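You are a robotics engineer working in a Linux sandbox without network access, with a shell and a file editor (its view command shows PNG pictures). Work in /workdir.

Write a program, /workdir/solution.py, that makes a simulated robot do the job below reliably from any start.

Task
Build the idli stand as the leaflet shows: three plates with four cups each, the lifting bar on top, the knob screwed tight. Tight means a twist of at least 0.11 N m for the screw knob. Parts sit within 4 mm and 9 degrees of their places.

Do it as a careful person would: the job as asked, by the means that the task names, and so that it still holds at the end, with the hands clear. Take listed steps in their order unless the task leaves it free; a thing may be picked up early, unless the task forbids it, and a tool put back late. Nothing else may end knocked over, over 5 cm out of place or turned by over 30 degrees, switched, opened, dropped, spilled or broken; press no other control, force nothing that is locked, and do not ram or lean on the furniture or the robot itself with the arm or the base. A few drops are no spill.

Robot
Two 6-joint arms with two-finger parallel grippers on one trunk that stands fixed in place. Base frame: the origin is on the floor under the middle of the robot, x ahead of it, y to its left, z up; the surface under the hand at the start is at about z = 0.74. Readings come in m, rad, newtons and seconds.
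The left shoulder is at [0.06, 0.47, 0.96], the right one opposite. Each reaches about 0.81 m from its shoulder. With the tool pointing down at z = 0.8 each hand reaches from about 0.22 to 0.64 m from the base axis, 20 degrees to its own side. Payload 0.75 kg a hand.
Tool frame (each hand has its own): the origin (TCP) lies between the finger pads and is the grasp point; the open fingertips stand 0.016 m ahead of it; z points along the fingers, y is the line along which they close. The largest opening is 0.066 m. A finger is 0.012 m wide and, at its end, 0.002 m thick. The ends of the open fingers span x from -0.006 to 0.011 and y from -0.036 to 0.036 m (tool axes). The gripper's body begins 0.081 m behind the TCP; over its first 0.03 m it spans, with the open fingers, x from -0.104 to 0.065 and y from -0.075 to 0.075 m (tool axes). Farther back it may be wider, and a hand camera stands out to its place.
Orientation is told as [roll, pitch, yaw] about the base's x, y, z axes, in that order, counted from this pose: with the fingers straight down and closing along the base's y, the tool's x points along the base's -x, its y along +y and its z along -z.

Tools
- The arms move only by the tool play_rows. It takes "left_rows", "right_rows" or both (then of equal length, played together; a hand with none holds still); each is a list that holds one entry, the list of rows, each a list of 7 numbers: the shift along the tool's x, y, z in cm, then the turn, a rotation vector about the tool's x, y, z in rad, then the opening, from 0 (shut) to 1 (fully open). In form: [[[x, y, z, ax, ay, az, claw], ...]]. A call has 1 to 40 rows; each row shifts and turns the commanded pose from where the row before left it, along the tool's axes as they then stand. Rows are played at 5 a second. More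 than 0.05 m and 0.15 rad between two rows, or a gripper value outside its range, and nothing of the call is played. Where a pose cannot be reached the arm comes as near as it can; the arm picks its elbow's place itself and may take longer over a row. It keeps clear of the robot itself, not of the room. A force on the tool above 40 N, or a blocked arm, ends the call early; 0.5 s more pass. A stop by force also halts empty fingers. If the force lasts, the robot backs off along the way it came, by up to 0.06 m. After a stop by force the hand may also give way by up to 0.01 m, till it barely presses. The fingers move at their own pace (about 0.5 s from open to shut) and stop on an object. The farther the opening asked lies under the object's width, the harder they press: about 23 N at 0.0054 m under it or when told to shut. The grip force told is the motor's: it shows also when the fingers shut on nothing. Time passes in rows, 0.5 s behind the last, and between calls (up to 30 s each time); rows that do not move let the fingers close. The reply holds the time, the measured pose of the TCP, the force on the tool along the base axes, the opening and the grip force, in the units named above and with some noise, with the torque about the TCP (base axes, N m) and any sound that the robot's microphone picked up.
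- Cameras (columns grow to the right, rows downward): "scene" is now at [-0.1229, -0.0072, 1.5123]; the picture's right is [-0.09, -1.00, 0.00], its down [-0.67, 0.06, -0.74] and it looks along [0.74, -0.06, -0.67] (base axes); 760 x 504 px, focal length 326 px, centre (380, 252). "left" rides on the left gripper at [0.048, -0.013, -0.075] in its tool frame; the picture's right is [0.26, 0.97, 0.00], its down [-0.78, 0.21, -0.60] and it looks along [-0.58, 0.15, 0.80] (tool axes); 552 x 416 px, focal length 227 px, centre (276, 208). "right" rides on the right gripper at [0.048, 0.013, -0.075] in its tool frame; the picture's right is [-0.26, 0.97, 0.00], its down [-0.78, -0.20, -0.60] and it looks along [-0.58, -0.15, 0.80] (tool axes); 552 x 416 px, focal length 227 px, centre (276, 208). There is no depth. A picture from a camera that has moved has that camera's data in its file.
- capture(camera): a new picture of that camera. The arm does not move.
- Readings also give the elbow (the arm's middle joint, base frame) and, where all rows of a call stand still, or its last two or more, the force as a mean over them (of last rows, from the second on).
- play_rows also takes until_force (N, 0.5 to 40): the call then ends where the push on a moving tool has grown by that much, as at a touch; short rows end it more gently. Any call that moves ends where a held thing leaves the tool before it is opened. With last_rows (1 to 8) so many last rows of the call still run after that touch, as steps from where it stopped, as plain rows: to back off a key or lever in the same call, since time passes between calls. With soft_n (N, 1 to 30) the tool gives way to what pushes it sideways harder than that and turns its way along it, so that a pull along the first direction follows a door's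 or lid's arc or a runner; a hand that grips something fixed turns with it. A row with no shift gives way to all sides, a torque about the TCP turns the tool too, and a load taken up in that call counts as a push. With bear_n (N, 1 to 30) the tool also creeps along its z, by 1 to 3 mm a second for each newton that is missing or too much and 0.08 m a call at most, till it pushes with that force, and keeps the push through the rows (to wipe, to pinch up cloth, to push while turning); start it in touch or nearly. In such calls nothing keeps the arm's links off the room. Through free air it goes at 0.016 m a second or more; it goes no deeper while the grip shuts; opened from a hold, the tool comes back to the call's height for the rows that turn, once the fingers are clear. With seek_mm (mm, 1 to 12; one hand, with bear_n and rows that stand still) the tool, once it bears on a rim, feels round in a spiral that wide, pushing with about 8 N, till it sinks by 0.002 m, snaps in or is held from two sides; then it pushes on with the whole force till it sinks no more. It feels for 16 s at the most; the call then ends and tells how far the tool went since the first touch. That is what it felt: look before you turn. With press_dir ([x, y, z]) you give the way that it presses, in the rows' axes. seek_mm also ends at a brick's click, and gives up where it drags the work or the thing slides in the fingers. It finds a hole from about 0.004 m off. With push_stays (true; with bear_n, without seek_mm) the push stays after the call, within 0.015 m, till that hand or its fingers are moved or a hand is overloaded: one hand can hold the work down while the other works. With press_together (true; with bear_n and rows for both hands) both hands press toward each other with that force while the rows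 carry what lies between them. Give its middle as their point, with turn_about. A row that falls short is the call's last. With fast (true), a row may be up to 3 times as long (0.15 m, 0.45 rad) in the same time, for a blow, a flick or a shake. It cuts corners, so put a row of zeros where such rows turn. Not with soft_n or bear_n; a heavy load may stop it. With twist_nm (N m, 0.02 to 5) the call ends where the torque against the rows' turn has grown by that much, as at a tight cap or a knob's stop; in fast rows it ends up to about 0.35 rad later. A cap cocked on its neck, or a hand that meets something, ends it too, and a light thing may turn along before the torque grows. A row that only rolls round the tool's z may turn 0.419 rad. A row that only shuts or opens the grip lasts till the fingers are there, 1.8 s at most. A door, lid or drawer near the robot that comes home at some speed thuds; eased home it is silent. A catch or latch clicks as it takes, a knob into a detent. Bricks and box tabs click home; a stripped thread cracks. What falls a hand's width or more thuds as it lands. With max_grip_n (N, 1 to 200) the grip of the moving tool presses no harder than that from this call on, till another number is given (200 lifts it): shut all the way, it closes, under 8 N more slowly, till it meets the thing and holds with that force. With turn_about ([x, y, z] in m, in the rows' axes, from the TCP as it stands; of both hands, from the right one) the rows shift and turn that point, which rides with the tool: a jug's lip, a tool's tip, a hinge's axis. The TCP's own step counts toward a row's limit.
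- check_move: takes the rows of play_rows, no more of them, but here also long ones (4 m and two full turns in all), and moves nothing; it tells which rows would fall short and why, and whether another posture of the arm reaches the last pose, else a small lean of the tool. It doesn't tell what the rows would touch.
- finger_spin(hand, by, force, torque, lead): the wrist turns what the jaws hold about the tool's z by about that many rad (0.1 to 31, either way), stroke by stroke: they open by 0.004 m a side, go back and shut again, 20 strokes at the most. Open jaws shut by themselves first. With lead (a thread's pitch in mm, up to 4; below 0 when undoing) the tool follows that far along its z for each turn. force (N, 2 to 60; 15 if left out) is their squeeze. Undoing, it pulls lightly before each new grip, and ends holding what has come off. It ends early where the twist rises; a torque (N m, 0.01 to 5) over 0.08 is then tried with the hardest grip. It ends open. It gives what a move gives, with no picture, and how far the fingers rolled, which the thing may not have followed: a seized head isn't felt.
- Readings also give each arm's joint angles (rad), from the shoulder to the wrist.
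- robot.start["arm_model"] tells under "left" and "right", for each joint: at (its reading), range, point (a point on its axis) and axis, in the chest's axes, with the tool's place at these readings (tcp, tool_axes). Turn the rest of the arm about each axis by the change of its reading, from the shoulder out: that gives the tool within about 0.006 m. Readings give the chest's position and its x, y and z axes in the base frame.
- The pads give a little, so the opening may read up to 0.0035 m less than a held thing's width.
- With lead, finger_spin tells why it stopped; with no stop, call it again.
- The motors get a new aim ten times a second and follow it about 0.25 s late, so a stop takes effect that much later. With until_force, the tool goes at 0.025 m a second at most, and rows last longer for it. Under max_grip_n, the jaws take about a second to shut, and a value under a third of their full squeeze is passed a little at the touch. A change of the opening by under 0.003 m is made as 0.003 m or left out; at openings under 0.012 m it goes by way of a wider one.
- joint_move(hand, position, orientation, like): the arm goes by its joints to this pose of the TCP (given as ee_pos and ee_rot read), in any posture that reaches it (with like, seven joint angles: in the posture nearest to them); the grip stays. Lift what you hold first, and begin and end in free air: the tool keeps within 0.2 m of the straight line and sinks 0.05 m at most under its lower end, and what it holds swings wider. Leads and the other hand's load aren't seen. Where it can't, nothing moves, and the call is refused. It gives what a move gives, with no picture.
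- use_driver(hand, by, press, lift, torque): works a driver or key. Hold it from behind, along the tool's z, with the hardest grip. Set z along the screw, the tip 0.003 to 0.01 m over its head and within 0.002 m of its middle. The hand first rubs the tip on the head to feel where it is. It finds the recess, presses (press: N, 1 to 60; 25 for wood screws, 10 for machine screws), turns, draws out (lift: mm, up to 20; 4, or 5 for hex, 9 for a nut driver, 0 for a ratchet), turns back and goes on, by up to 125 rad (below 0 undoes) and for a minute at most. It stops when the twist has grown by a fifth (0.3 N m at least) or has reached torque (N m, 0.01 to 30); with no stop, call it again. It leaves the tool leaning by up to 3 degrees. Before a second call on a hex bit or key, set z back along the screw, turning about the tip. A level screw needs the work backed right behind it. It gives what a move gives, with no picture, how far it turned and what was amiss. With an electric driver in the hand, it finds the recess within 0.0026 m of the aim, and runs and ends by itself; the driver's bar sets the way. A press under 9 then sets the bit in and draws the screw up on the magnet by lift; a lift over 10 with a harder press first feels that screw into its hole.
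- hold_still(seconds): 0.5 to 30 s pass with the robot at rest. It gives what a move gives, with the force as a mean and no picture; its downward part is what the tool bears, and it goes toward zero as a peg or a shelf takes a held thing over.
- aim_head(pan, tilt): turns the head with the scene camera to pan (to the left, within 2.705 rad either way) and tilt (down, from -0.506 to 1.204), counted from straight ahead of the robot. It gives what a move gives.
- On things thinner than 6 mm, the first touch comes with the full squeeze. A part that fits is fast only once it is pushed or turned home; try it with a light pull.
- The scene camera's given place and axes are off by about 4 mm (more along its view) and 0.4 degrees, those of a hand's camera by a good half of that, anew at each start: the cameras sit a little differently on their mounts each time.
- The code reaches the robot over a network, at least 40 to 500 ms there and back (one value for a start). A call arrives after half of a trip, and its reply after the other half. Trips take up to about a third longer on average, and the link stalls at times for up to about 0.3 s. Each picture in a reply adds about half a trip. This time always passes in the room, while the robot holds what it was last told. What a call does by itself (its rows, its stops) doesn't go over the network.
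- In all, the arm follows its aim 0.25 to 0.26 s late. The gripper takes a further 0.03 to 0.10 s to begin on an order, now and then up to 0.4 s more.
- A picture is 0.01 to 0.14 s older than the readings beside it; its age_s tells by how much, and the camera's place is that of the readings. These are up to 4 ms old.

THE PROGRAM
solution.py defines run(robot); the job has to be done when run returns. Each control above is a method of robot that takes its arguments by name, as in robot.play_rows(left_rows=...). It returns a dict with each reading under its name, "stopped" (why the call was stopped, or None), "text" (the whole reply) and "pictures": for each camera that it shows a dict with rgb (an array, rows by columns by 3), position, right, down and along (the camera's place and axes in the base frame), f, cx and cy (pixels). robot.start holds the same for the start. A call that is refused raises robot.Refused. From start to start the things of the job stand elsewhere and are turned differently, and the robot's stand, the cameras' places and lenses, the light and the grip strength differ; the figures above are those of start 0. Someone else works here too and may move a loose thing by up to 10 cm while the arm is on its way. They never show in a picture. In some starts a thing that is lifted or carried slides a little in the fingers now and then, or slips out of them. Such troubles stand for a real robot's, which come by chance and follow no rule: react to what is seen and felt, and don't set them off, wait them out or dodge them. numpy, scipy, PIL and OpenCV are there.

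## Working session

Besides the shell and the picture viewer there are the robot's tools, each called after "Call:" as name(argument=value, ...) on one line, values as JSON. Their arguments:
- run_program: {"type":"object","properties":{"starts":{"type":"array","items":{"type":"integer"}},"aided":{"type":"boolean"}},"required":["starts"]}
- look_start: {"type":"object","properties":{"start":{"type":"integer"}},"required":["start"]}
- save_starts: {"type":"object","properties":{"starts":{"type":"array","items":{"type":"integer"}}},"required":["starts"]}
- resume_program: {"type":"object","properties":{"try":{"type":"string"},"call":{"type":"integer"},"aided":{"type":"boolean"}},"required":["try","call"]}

Start 0 reads:
clock: 0.0
left_ee_pos: [0.3536, 0.0019, 0.9623]
left_ee_rot: [0.014, 0.008, -0.002]
left_ft_force: [-1.7, 0.3, -0.4]
left_wrist_torque: [-0.05, 0.01, 0.0]
left_finger_gap: 0.066
left_grip_force: 0.1
left_joint angles: [1.011, 0.81, 0.0, 0.634, 0.0, 1.716, 1.007]
left_elbow: [0.1968, 0.2511, 1.124]
right_ee_pos: [0.4058, -0.4039, 1.0759]
right_ee_rot: [-0.003, 0.009, 0.0]
right_ft_force: [0.1, -0.6, -0.2]
right_wrist_torque: [0.01, 0.0, -0.01]
right_finger_gap: 0.066
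right_grip_force: 0.1
right_joint angles: [0.19, -0.017, 0.0, 1.541, -0.002, 1.628, 0.188]
right_elbow: [0.1129, -0.4599, 1.2611]
chest position: [-0.0002, -0.0001, 0.96]
chest axes: [[1.0, 0.0, 0.0], [0.0, 1.0, 0.0], [0.0, 0.0, 1.0]]
head pan, tilt: [-0.087, 0.737]
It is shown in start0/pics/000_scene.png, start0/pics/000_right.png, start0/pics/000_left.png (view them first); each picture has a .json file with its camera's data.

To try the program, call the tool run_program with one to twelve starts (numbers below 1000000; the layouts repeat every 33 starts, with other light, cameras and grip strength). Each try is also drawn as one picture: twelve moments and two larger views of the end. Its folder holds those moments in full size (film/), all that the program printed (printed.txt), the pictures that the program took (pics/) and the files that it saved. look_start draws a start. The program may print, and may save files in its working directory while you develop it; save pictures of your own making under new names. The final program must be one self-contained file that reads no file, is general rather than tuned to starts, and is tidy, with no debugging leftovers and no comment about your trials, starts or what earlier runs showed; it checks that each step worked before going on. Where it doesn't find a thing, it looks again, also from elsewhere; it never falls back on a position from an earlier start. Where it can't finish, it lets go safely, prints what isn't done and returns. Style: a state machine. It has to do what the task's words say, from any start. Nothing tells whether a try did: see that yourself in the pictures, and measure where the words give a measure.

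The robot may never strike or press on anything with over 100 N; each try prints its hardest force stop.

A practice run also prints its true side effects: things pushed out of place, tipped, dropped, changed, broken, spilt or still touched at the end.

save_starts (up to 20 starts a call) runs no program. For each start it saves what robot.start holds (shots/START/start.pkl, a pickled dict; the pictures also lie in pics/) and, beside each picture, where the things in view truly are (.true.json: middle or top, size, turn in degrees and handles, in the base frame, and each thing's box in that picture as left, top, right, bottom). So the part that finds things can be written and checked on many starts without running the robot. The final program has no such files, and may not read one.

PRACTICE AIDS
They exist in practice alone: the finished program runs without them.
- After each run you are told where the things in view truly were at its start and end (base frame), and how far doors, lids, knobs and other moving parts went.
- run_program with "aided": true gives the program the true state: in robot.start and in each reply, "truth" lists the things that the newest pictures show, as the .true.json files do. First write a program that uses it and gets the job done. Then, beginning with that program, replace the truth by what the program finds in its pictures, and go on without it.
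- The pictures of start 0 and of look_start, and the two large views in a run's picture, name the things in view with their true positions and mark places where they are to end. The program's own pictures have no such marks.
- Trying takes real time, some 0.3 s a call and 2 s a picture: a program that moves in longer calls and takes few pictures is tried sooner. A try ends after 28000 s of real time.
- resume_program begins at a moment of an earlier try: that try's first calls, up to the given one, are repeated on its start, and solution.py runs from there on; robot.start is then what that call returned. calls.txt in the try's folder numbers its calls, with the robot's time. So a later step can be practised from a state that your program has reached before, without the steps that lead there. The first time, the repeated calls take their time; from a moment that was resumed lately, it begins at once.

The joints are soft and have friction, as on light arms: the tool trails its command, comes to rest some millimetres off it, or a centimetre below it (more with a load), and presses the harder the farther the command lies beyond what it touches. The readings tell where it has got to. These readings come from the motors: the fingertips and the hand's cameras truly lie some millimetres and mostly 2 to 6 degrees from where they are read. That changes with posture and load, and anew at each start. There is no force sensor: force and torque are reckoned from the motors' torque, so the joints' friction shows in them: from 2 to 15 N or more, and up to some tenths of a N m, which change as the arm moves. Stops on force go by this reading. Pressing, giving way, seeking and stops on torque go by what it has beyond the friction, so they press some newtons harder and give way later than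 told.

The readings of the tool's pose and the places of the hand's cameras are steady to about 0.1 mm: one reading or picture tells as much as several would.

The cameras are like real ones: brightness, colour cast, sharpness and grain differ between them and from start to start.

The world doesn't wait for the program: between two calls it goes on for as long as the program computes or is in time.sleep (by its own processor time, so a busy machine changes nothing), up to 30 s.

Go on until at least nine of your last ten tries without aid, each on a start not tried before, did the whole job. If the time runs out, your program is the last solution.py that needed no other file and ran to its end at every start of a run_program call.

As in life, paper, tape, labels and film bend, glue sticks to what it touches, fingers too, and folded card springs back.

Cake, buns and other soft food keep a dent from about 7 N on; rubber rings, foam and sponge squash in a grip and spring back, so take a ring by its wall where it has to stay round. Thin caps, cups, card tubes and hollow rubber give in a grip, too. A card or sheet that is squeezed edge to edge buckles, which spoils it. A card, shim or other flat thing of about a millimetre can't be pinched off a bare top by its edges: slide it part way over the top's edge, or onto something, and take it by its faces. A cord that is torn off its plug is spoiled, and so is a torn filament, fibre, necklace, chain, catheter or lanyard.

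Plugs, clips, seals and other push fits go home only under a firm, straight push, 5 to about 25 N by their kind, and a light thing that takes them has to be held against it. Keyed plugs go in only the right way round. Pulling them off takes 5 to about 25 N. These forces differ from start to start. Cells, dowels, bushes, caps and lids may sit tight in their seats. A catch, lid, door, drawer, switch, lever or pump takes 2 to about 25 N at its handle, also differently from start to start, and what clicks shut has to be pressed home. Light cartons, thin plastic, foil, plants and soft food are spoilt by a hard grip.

```bash
cd /workdir; ls -laR . | head -50; cat start0/pics/*.json; nproc; free -g; python3 -c "import sys, numpy, scipy, cv2; print(sys.version, numpy.__version__, scipy.__version__, cv2.__version__)"
```

```text
.:
total 16
drwxr-xr-x  4 agent agent 4096 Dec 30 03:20 .
drwxr-xr-x 22 root  root  4096 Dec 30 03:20 ..
drwxr-xr-x  2 agent agent 4096 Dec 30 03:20 pics
drwxr-xr-x  3 agent agent 4096 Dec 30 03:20 start0

./pics:
total 8
drwxr-xr-x 2 agent agent 4096 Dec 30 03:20 .
drwxr-xr-x 4 agent agent 4096 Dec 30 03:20 ..

./start0:
total 12
drwxr-xr-x 3 agent agent 4096 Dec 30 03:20 .
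drwxr-xr-x 4 agent agent 4096 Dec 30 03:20 ..
drwxr-xr-x 2 agent agent 4096 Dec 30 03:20 pics

./start0/pics:
total 1140
drwxr-xr-x 2 agent agent   4096 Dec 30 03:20 .
drwxr-xr-x 3 agent agent   4096 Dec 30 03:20 ..
-rw-r--r-- 1 agent agent    196 Jan  1  1970 000_left.json
-rw-r--r-- 1 agent agent 361444 Jan  1  1970 000_left.png
-rw-r--r-- 1 agent agent    199 Jan  1  1970 000_right.json
-rw-r--r-- 1 agent agent 339303 Jan  1  1970 000_right.png
-rw-r--r-- 1 agent agent    199 Jan  1  1970 000_scene.json
-rw-r--r-- 1 agent agent 440675 Jan  1  1970 000_scene.png
{"position": [0.3062, -0.0116, 1.0376], "right": [-0.2543, 0.967, 0.0152], "down": [0.7814, 0.1961, 0.5925], "along": [0.57, 0.1625, -0.8054], "f": 227.2, "cx": 276.0, "cy": 208.0, "age_s": 0.034}{"position": [0.3585, -0.3913, 1.1512], "right": [0.2548, 0.967, -0.0061], "down": [0.7813, -0.2021, 0.5904], "along": [0.5697, -0.1551, -0.807], "f": 227.2, "cx": 276.0, "cy": 208.0, "age_s": 0.027}{"position": [-0.1229, -0.0072, 1.5123], "right": [-0.0864, -0.9963, 0.0], "down": [-0.6688, 0.058, -0.7412], "along": [0.7384, -0.064, -0.6713], "f": 326.5, "cx": 380.0, "cy": 252.0, "age_s": 0.028}2
               total        used        free      shared  buff/cache   available
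Mem:               3           0           3           0           0           3
Swap:              0           0           0
3.13.15 (main, Aug  5 2026, 12:25:43) [GCC 15.3.0] 2.3.5 1.16.1 4.12.0
```

View /workdir/start0/pics/000_scene.png

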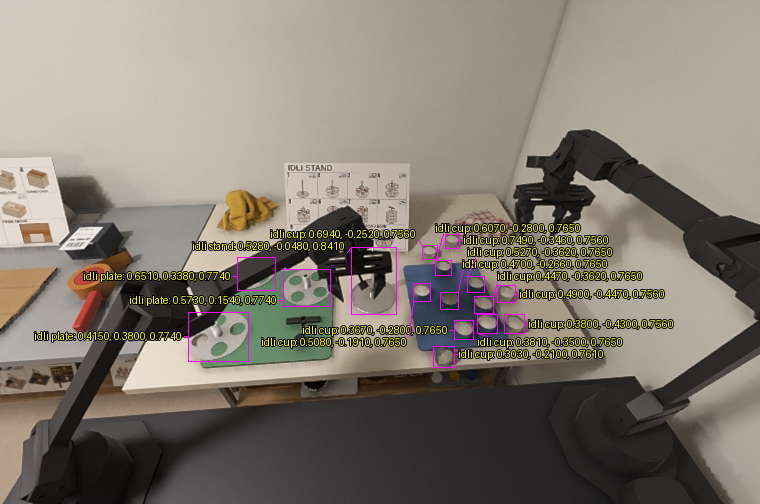

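View /workdir/start0/pics/000_right.png

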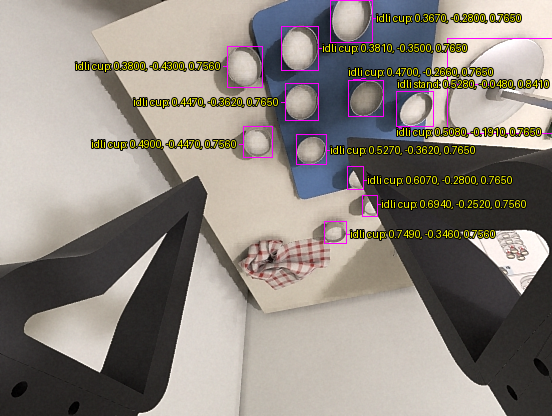

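View /workdir/start0/pics/000_left.png

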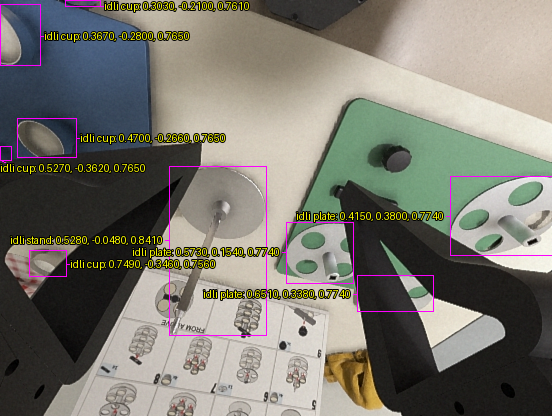

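Call:
save_starts(starts=[0,1,2,3,4,5,6,7,8,9,10,11])

```text
shots/0: start.pkl, pics/000_scene.true.json, pics/000_right.true.json, pics/000_left.true.json
shots/1: start.pkl, pics/000_scene.true.json, pics/000_right.true.json, pics/000_left.true.json
shots/2: start.pkl, pics/000_scene.true.json, pics/000_right.true.json, pics/000_left.true.json
shots/3: start.pkl, pics/000_scene.true.json, pics/000_right.true.json, pics/000_left.true.json
shots/4: start.pkl, pics/000_scene.true.json, pics/000_right.true.json, pics/000_left.true.json
shots/5: start.pkl, pics/000_scene.true.json, pics/000_right.true.json, pics/000_left.true.json
shots/6: start.pkl, pics/000_scene.true.json, pics/000_right.true.json, pics/000_left.true.json
shots/7: start.pkl, pics/000_scene.true.json, pics/000_right.true.json, pics/000_left.true.json
shots/8: start.pkl, pics/000_scene.true.json, pics/000_right.true.json, pics/000_left.true.json
shots/9: start.pkl, pics/000_scene.true.json, pics/000_right.true.json, pics/000_left.true.json
shots/10: start.pkl, pics/000_scene.true.json, pics/000_right.true.json, pics/000_left.true.json
shots/11: start.pkl, pics/000_scene.true.json, pics/000_right.true.json, pics/000_left.true.json
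```

```bash
cd /workdir; ls shots/0 shots/0/pics; cat shots/0/pics/000_scene.true.json; echo; cat shots/0/pics/000_left.true.json; python3 -c "
import pickle
s=pickle.load(open('shots/0/start.pkl','rb'))
for k,v in s.items():
    if k=='pictures':
        for c,p in v.items(): print(c,{a:(b if a!='rgb' else b.shape) for a,b in p.items()})
    else: print(k,v)
"
```

```text
shots/0:
pics
start.pkl

shots/0/pics:
000_left.json
000_left.png
000_left.true.json
000_right.json
000_right.png
000_right.true.json
000_scene.json
000_scene.png
000_scene.true.json
{"time_s": 0.0, "things": [{"name": "idli stand", "centre": [0.528, -0.048, 0.841], "size": [0.14, 0.14, 0.202], "yaw": 83.0, "tilt": 0, "foot_top_z": [0.74, 0.942], "box": [351, 247, 396, 314]}, {"name": "idli plate", "centre": [0.651, 0.338, 0.774], "size": [0.152, 0.152, 0.05], "yaw": -86.0, "tilt": 0, "foot_top_z": [0.749, 0.799], "box": [237, 257, 275, 290]}, {"name": "idli cup", "centre": [0.303, -0.21, 0.761], "size": [0.049, 0.049, 0.032], "yaw": 62.0, "tilt": 63, "foot_top_z": [0.724, 0.799], "box": [433, 346, 454, 367]}, {"name": "idli cup", "centre": [0.367, -0.28, 0.765], "size": [0.049, 0.049, 0.032], "yaw": -90.0, "tilt": 0, "foot_top_z": [0.749, 0.781], "box": [454, 320, 473, 339]}, {"name": "idli cup", "centre": [0.381, -0.35, 0.765], "size": [0.049, 0.049, 0.032], "yaw": 8.0, "tilt": 0, "foot_top_z": [0.749, 0.781], "box": [477, 314, 497, 333]}, {"name": "idli cup", "centre": [0.508, -0.191, 0.765], "size": [0.049, 0.049, 0.032], "yaw": -23.0, "tilt": 0, "foot_top_z": [0.749, 0.781], "box": [413, 283, 430, 301]}, {"name": "idli plate", "centre": [0.573, 0.154, 0.774], "size": [0.152, 0.152, 0.05], "yaw": -79.0, "tilt": 0, "foot_top_z": [0.749, 0.799], "box": [283, 269, 330, 306]}, {"name": "idli cup", "centre":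 [0.49, -0.447, 0.756], "size": [0.049, 0.049, 0.032], "yaw": -16.0, "tilt": 0, "foot_top_z": [0.74, 0.772], "box": [497, 285, 515, 302]}, {"name": "idli cup", "centre": [0.447, -0.362, 0.765], "size": [0.049, 0.049, 0.032], "yaw": -90.0, "tilt": 0, "foot_top_z": [0.749, 0.781], "box": [474, 296, 493, 313]}, {"name": "idli cup", "centre": [0.47, -0.266, 0.765], "size": [0.049, 0.049, 0.032], "yaw": 169.0, "tilt": 0, "foot_top_z": [0.749, 0.781], "box": [440, 292, 458, 309]}, {"name": "idli cup", "centre": [0.38, -0.43, 0.756], "size": [0.049, 0.049, 0.032], "yaw": -177.0, "tilt": 0, "foot_top_z": [0.74, 0.772], "box": [504, 314, 524, 333]}, {"name": "idli plate", "centre": [0.415, 0.38, 0.774], "size": [0.152, 0.152, 0.05], "yaw": -119.0, "tilt": 0, "foot_top_z": [0.749, 0.799], "box": [188, 312, 248, 361]}, {"name": "idli cup", "centre": [0.527, -0.362, 0.765], "size": [0.049, 0.049, 0.032], "yaw": -90.0, "tilt": 0, "foot_top_z": [0.749, 0.781], "box": [467, 276, 484, 292]}, {"name": "idli cup", "centre": [0.694, -0.252, 0.756], "size": [0.049, 0.049, 0.032], "yaw": 81.0, "tilt": 0, "foot_top_z": [0.74, 0.772], "box": [422, 245, 437, 259]}, {"name": "idli cup", "centre": [0.607, -0.28, 0.765], "size": [0.049, 0.049, 0.032], "yaw": -90.0, "tilt": 0, "foot_top_z": [0.749, 0.781], "box": [435, 260, 451, 275]}, {"name": "idli cup", "centre": [0.749, -0.346, 0.756], "size": [0.049, 0.049, 0.032], "yaw": -20.0, "tilt": 0, "foot_top_z": [0.74, 0.772], "box": [445, 234, 459, 248]}]}
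{"time_s": 0.0, "things": [{"name": "idli stand", "centre": [0.528, -0.048, 0.841], "size": [0.14, 0.14, 0.202], "yaw": 83.0, "tilt": 0, "foot_top_z": [0.74, 0.942], "box": [169, 166, 266, 335]}, {"name": "idli plate", "centre": [0.651, 0.338, 0.774], "size": [0.152, 0.152, 0.05], "yaw": -86.0, "tilt": 0, "foot_top_z": [0.749, 0.799], "box": [357, 275, 433, 311]}, {"name": "idli cup", "centre": [0.303, -0.21, 0.761], "size": [0.049, 0.049, 0.032], "yaw": 62.0, "tilt": 63, "foot_top_z": [0.724, 0.799], "box": [65, 0, 100, 6]}, {"name": "idli cup", "centre": [0.367, -0.28, 0.765], "size": [0.049, 0.049, 0.032], "yaw": -90.0, "tilt": 0, "foot_top_z": [0.749, 0.781], "box": [0, 4, 40, 65]}, {"name": "idli cup", "centre": [0.381, -0.35, 0.765], "size": [0.049, 0.049, 0.032], "yaw": 8.0, "tilt": 0, "foot_top_z": [0.749, 0.781]}, {"name": "idli cup", "centre": [0.508, -0.191, 0.765], "size": [0.049, 0.049, 0.032], "yaw": -23.0, "tilt": 0, "foot_top_z": [0.749, 0.781]}, {"name": "idli plate", "centre": [0.573, 0.154, 0.774], "size": [0.152, 0.152, 0.05], "yaw": -79.0, "tilt": 0, "foot_top_z": [0.749, 0.799], "box": [286, 222, 353, 283]}, {"name": "idli cup", "centre": [0.49, -0.447, 0.756], "size": [0.049, 0.049, 0.032], "yaw": -16.0, "tilt": 0, "foot_top_z": [0.74, 0.772]}, {"name": "idli cup", "centre": [0.447, -0.362, 0.765], "size": [0.049, 0.049, 0.032], "yaw": -90.0, "tilt": 0, "foot_top_z": [0.749, 0.781]}, {"name": "idli cup", "centre": [0.47, -0.266, 0.765], "size": [0.049, 0.049, 0.032], "yaw": 169.0, "tilt": 0, "foot_top_z": [0.749, 0.781], "box": [17, 118, 76, 157]}, {"name": "idli cup", "centre": [0.38, -0.43, 0.756], "size": [0.049, 0.049, 0.032], "yaw": -177.0, "tilt": 0, "foot_top_z": [0.74, 0.772]}, {"name": "idli plate", "centre": [0.415, 0.38, 0.774], "size":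 [0.152, 0.152, 0.05], "yaw": -119.0, "tilt": 0, "foot_top_z": [0.749, 0.799], "box": [450, 176, 552, 255]}, {"name": "idli cup", "centre": [0.527, -0.362, 0.765], "size": [0.049, 0.049, 0.032], "yaw": -90.0, "tilt": 0, "foot_top_z": [0.749, 0.781], "box": [0, 146, 11, 160]}, {"name": "idli cup", "centre": [0.694, -0.252, 0.756], "size": [0.049, 0.049, 0.032], "yaw": 81.0, "tilt": 0, "foot_top_z": [0.74, 0.772]}, {"name": "idli cup", "centre": [0.607, -0.28, 0.765], "size": [0.049, 0.049, 0.032], "yaw": -90.0, "tilt": 0, "foot_top_z": [0.749, 0.781]}, {"name": "idli cup", "centre": [0.749, -0.346, 0.756], "size": [0.049, 0.049, 0.032], "yaw": -20.0, "tilt": 0, "foot_top_z": [0.74, 0.772], "box": [29, 250, 66, 276]}]}stopped None
text clock: 0.0
left_ee_pos: [0.3536, 0.0019, 0.9623]
left_ee_rot: [0.014, 0.008, -0.002]
left_ft_force: [-1.7, 0.3, -0.4]
left_wrist_torque: [-0.05, 0.01, 0.0]
left_finger_gap: 0.066
left_grip_force: 0.1
left_joint angles: [1.011, 0.81, 0.0, 0.634, 0.0, 1.716, 1.007]
left_elbow: [0.1968, 0.2511, 1.124]
right_ee_pos: [0.4058, -0.4039, 1.0759]
right_ee_rot: [-0.003, 0.009, 0.0]
right_ft_force: [0.1, -0.6, -0.2]
right_wrist_torque: [0.01, 0.0, -0.01]
right_finger_gap: 0.066
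right_grip_force: 0.1
right_joint angles: [0.19, -0.017, 0.0, 1.541, -0.002, 1.628, 0.188]
right_elbow: [0.1129, -0.4599, 1.2611]
chest position: [-0.0002, -0.0001, 0.96]
chest axes: [[1.0, 0.0, 0.0], [0.0, 1.0, 0.0], [0.0, 0.0, 1.0]]
head pan, tilt: [-0.087, 0.737]
clock 0.0
left_ee_pos [0.3536, 0.0019, 0.9623]
left_ee_rot [0.014, 0.008, -0.002]
left_ft_force [-1.7, 0.3, -0.4]
left_wrist_torque [-0.05, 0.01, 0.0]
left_finger_gap 0.066
left_grip_force 0.1
left_joint angles [1.011, 0.81, 0.0, 0.634, 0.0, 1.716, 1.007]
left_elbow [0.1968, 0.2511, 1.124]
right_ee_pos [0.4058, -0.4039, 1.0759]
right_ee_rot [-0.003, 0.009, 0.0]
right_ft_force [0.1, -0.6, -0.2]
right_wrist_torque [0.01, 0.0, -0.01]
right_finger_gap 0.066
right_grip_force 0.1
right_joint angles [0.19, -0.017, 0.0, 1.541, -0.002, 1.628, 0.188]
right_elbow [0.1129, -0.4599, 1.2611]
chest position [-0.0002, -0.0001, 0.96]
chest axes [[1.0, 0.0, 0.0], [0.0, 1.0, 0.0], [0.0, 0.0, 1.0]]
head pan, tilt [-0.087, 0.737]
scene {'position': array([-0.1229, -0.0072,  1.5123]), 'right': array([-0.0864, -0.9963,  0.    ]), 'down': array([-0.6688,  0.058 , -0.7412]), 'along': array([ 0.7384, -0.064 , -0.6713]), 'f': 326.5, 'cx': 380.0, 'cy': 252.0, 'age_s': 0.028, 'rgb': (504, 760, 3)}
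right {'position': array([ 0.3585, -0.3913,  1.1512]), 'right': array([ 0.2548,  0.967 , -0.0061]), 'down': array([ 0.7813, -0.2021,  0.5904]), 'along': array([ 0.5697, -0.1551, -0.807 ]), 'f': 227.2, 'cx': 276.0, 'cy': 208.0, 'age_s': 0.027, 'rgb': (416, 552, 3)}
left {'position': array([ 0.3062, -0.0116,  1.0376]), 'right': array([-0.2543,  0.967 ,  0.0152]), 'down': array([0.7814, 0.1961, 0.5925]), 'along': array([ 0.57  ,  0.1625, -0.8054]), 'f': 227.2, 'cx': 276.0, 'cy': 208.0, 'age_s': 0.034, 'rgb': (416, 552, 3)}
arm_model {'left': {'at': [1.01089, 0.81001, 0.0, 0.63286, 0.00087, 1.71514, 1.00758], 'range': [[-3.05433, 3.05433], [-1.81514, 1.22173], [0.0, 0.0], [0.03491, 3.10669], [-3.05433, 3.05433], [-1.8326, 2.19911], [-3.05433, 3.05433]], 'point': [[0.06, 0.47, -0.0481], [0.06, 0.47, 0.0], [0.06, 0.47, 0.0], [0.1972, 0.2511, 0.1637], [0.3026, 0.083, 0.1892], [0.3552, -0.001, 0.202], [0.3543, 0.0004, 0.0973]], 'axis': [[0.0, 0.0, -1.0], [0.8473, 0.5311, 0.0], [0.0, 0.0, 0.0], [0.8473, 0.5311, 0.0], [-0.5268, 0.8404, -0.1276], [0.8474, 0.531, -0.0008], [0.0094, -0.0135, 0.9999]], 'slides': [False, False, False, False, False, False, False], 'tcp': [0.3534, 0.0017, 0.0023], 'tool_axes': [[-1.0, 0.0025, 0.0087], [0.0026, 0.9999, 0.0135], [-0.0086, 0.0135, -0.9999]]}, 'right': {'at': [0.18989, -0.01798, 0.0, 1.54078, -0.00192, 1.62892, 0.1885], 'range': [[-3.05433, 3.05433], [-1.81514, 1.22173], [0.0, 0.0], [0.03491, 3.10669], [-3.05433, 3.05433], [-1.8326, 2.19911], [-3.05433, 3.05433]], 'point': [[0.06, -0.47, -0.048], [0.06, -0.47, 0.0], [0.06, -0.47, 0.0], [0.1132, -0.4598, 0.301], [0.3093, -0.4221, 0.3106], [0.4074, -0.4032, 0.3154], [0.4064, -0.4036, 0.2107]], 'axis': [[0.0, 0.0, 1.0], [-0.1887, 0.982, 0.0], [0.0, 0.0, 0.0], [-0.1887, 0.982, 0.0], [0.9809, 0.1885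, 0.048], [-0.1886, 0.982, -0.002], [-0.0096, -0.0038, -0.9999]], 'slides': [False, False, False, False, False, False, False], 'tcp': [0.4056, -0.404, 0.1157], 'tool_axes': [[-1.0, -0.0005, 0.0088], [-0.0005, 1.0, -0.0038], [-0.0088, -0.0038, -1.0]]}}
```

Call:
save_starts(starts=[12,13,14,15,16,17,18,19,20,21,22,23,24,25,26,27,28,29,30,31])

```text
shots/12: start.pkl, pics/000_scene.true.json, pics/000_right.true.json, pics/000_left.true.json
shots/13: start.pkl, pics/000_scene.true.json, pics/000_right.true.json, pics/000_left.true.json
shots/14: start.pkl, pics/000_scene.true.json, pics/000_right.true.json, pics/000_left.true.json
shots/15: start.pkl, pics/000_scene.true.json, pics/000_right.true.json, pics/000_left.true.json
shots/16: start.pkl, pics/000_scene.true.json, pics/000_right.true.json, pics/000_left.true.json
shots/17: start.pkl, pics/000_scene.true.json, pics/000_right.true.json, pics/000_left.true.json
shots/18: start.pkl, pics/000_scene.true.json, pics/000_right.true.json, pics/000_left.true.json
shots/19: start.pkl, pics/000_scene.true.json, pics/000_right.true.json, pics/000_left.true.json
shots/20: start.pkl, pics/000_scene.true.json, pics/000_right.true.json, pics/000_left.true.json
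shots/21: start.pkl, pics/000_scene.true.json, pics/000_right.true.json, pics/000_left.true.json
shots/22: start.pkl, pics/000_scene.true.json, pics/000_right.true.json, pics/000_left.true.json
shots/23: start.pkl, pics/000_scene.true.json, pics/000_right.true.json, pics/000_left.true.json
shots/24: start.pkl, pics/000_scene.true.json, pics/000_right.true.json, pics/000_left.true.json
shots/25: start.pkl, pics/000_scene.true.json, pics/000_right.true.json, pics/000_left.true.json
shots/26: start.pkl, pics/000_scene.true.json, pics/000_right.true.json, pics/000_left.true.json
shots/27: start.pkl, pics/000_scene.true.json, pics/000_right.true.json, pics/000_left.true.json
shots/28: start.pkl, pics/000_scene.true.json, pics/000_right.true.json, pics/000_left.true.json
shots/29: start.pkl, pics/000_scene.true.json, pics/000_right.true.json, pics/000_left.true.json
shots/30: start.pkl, pics/000_scene.true.json, pics/000_right.true.json, pics/000_left.true.json
shots/31: start.pkl, pics/000_scene.true.json, pics/000_right.true.json, pics/000_left.true.json
```

```bash
cd /workdir; mkdir -p tmp; python3 -c "
from PIL import Image
ims=[Image.open(f'shots/{i}/pics/000_scene.png').crop((130,130,630,400)) for i in range(12)]
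W=Image.new('RGB',(1500,1080))
for i,m in enumerate(ims): W.paste(m,((i%3)*500,(i//3)*270))
W.save('tmp/m0.png')
ims=[Image.open(f'shots/{i}/pics/000_scene.png').crop((130,130,630,400)) for i in range(12,24)]
W=Image.new('RGB',(1500,1080))
for i,m in enumerate(ims): W.paste(m,((i%3)*500,(i//3)*270))
W.save('tmp/m1.png')
Image.open('shots/0/pics/000_left.png').rotate(180).resize((1656,1248),Image.LANCZOS).save('tmp/l.png')
"
```

```text
(no output)
```

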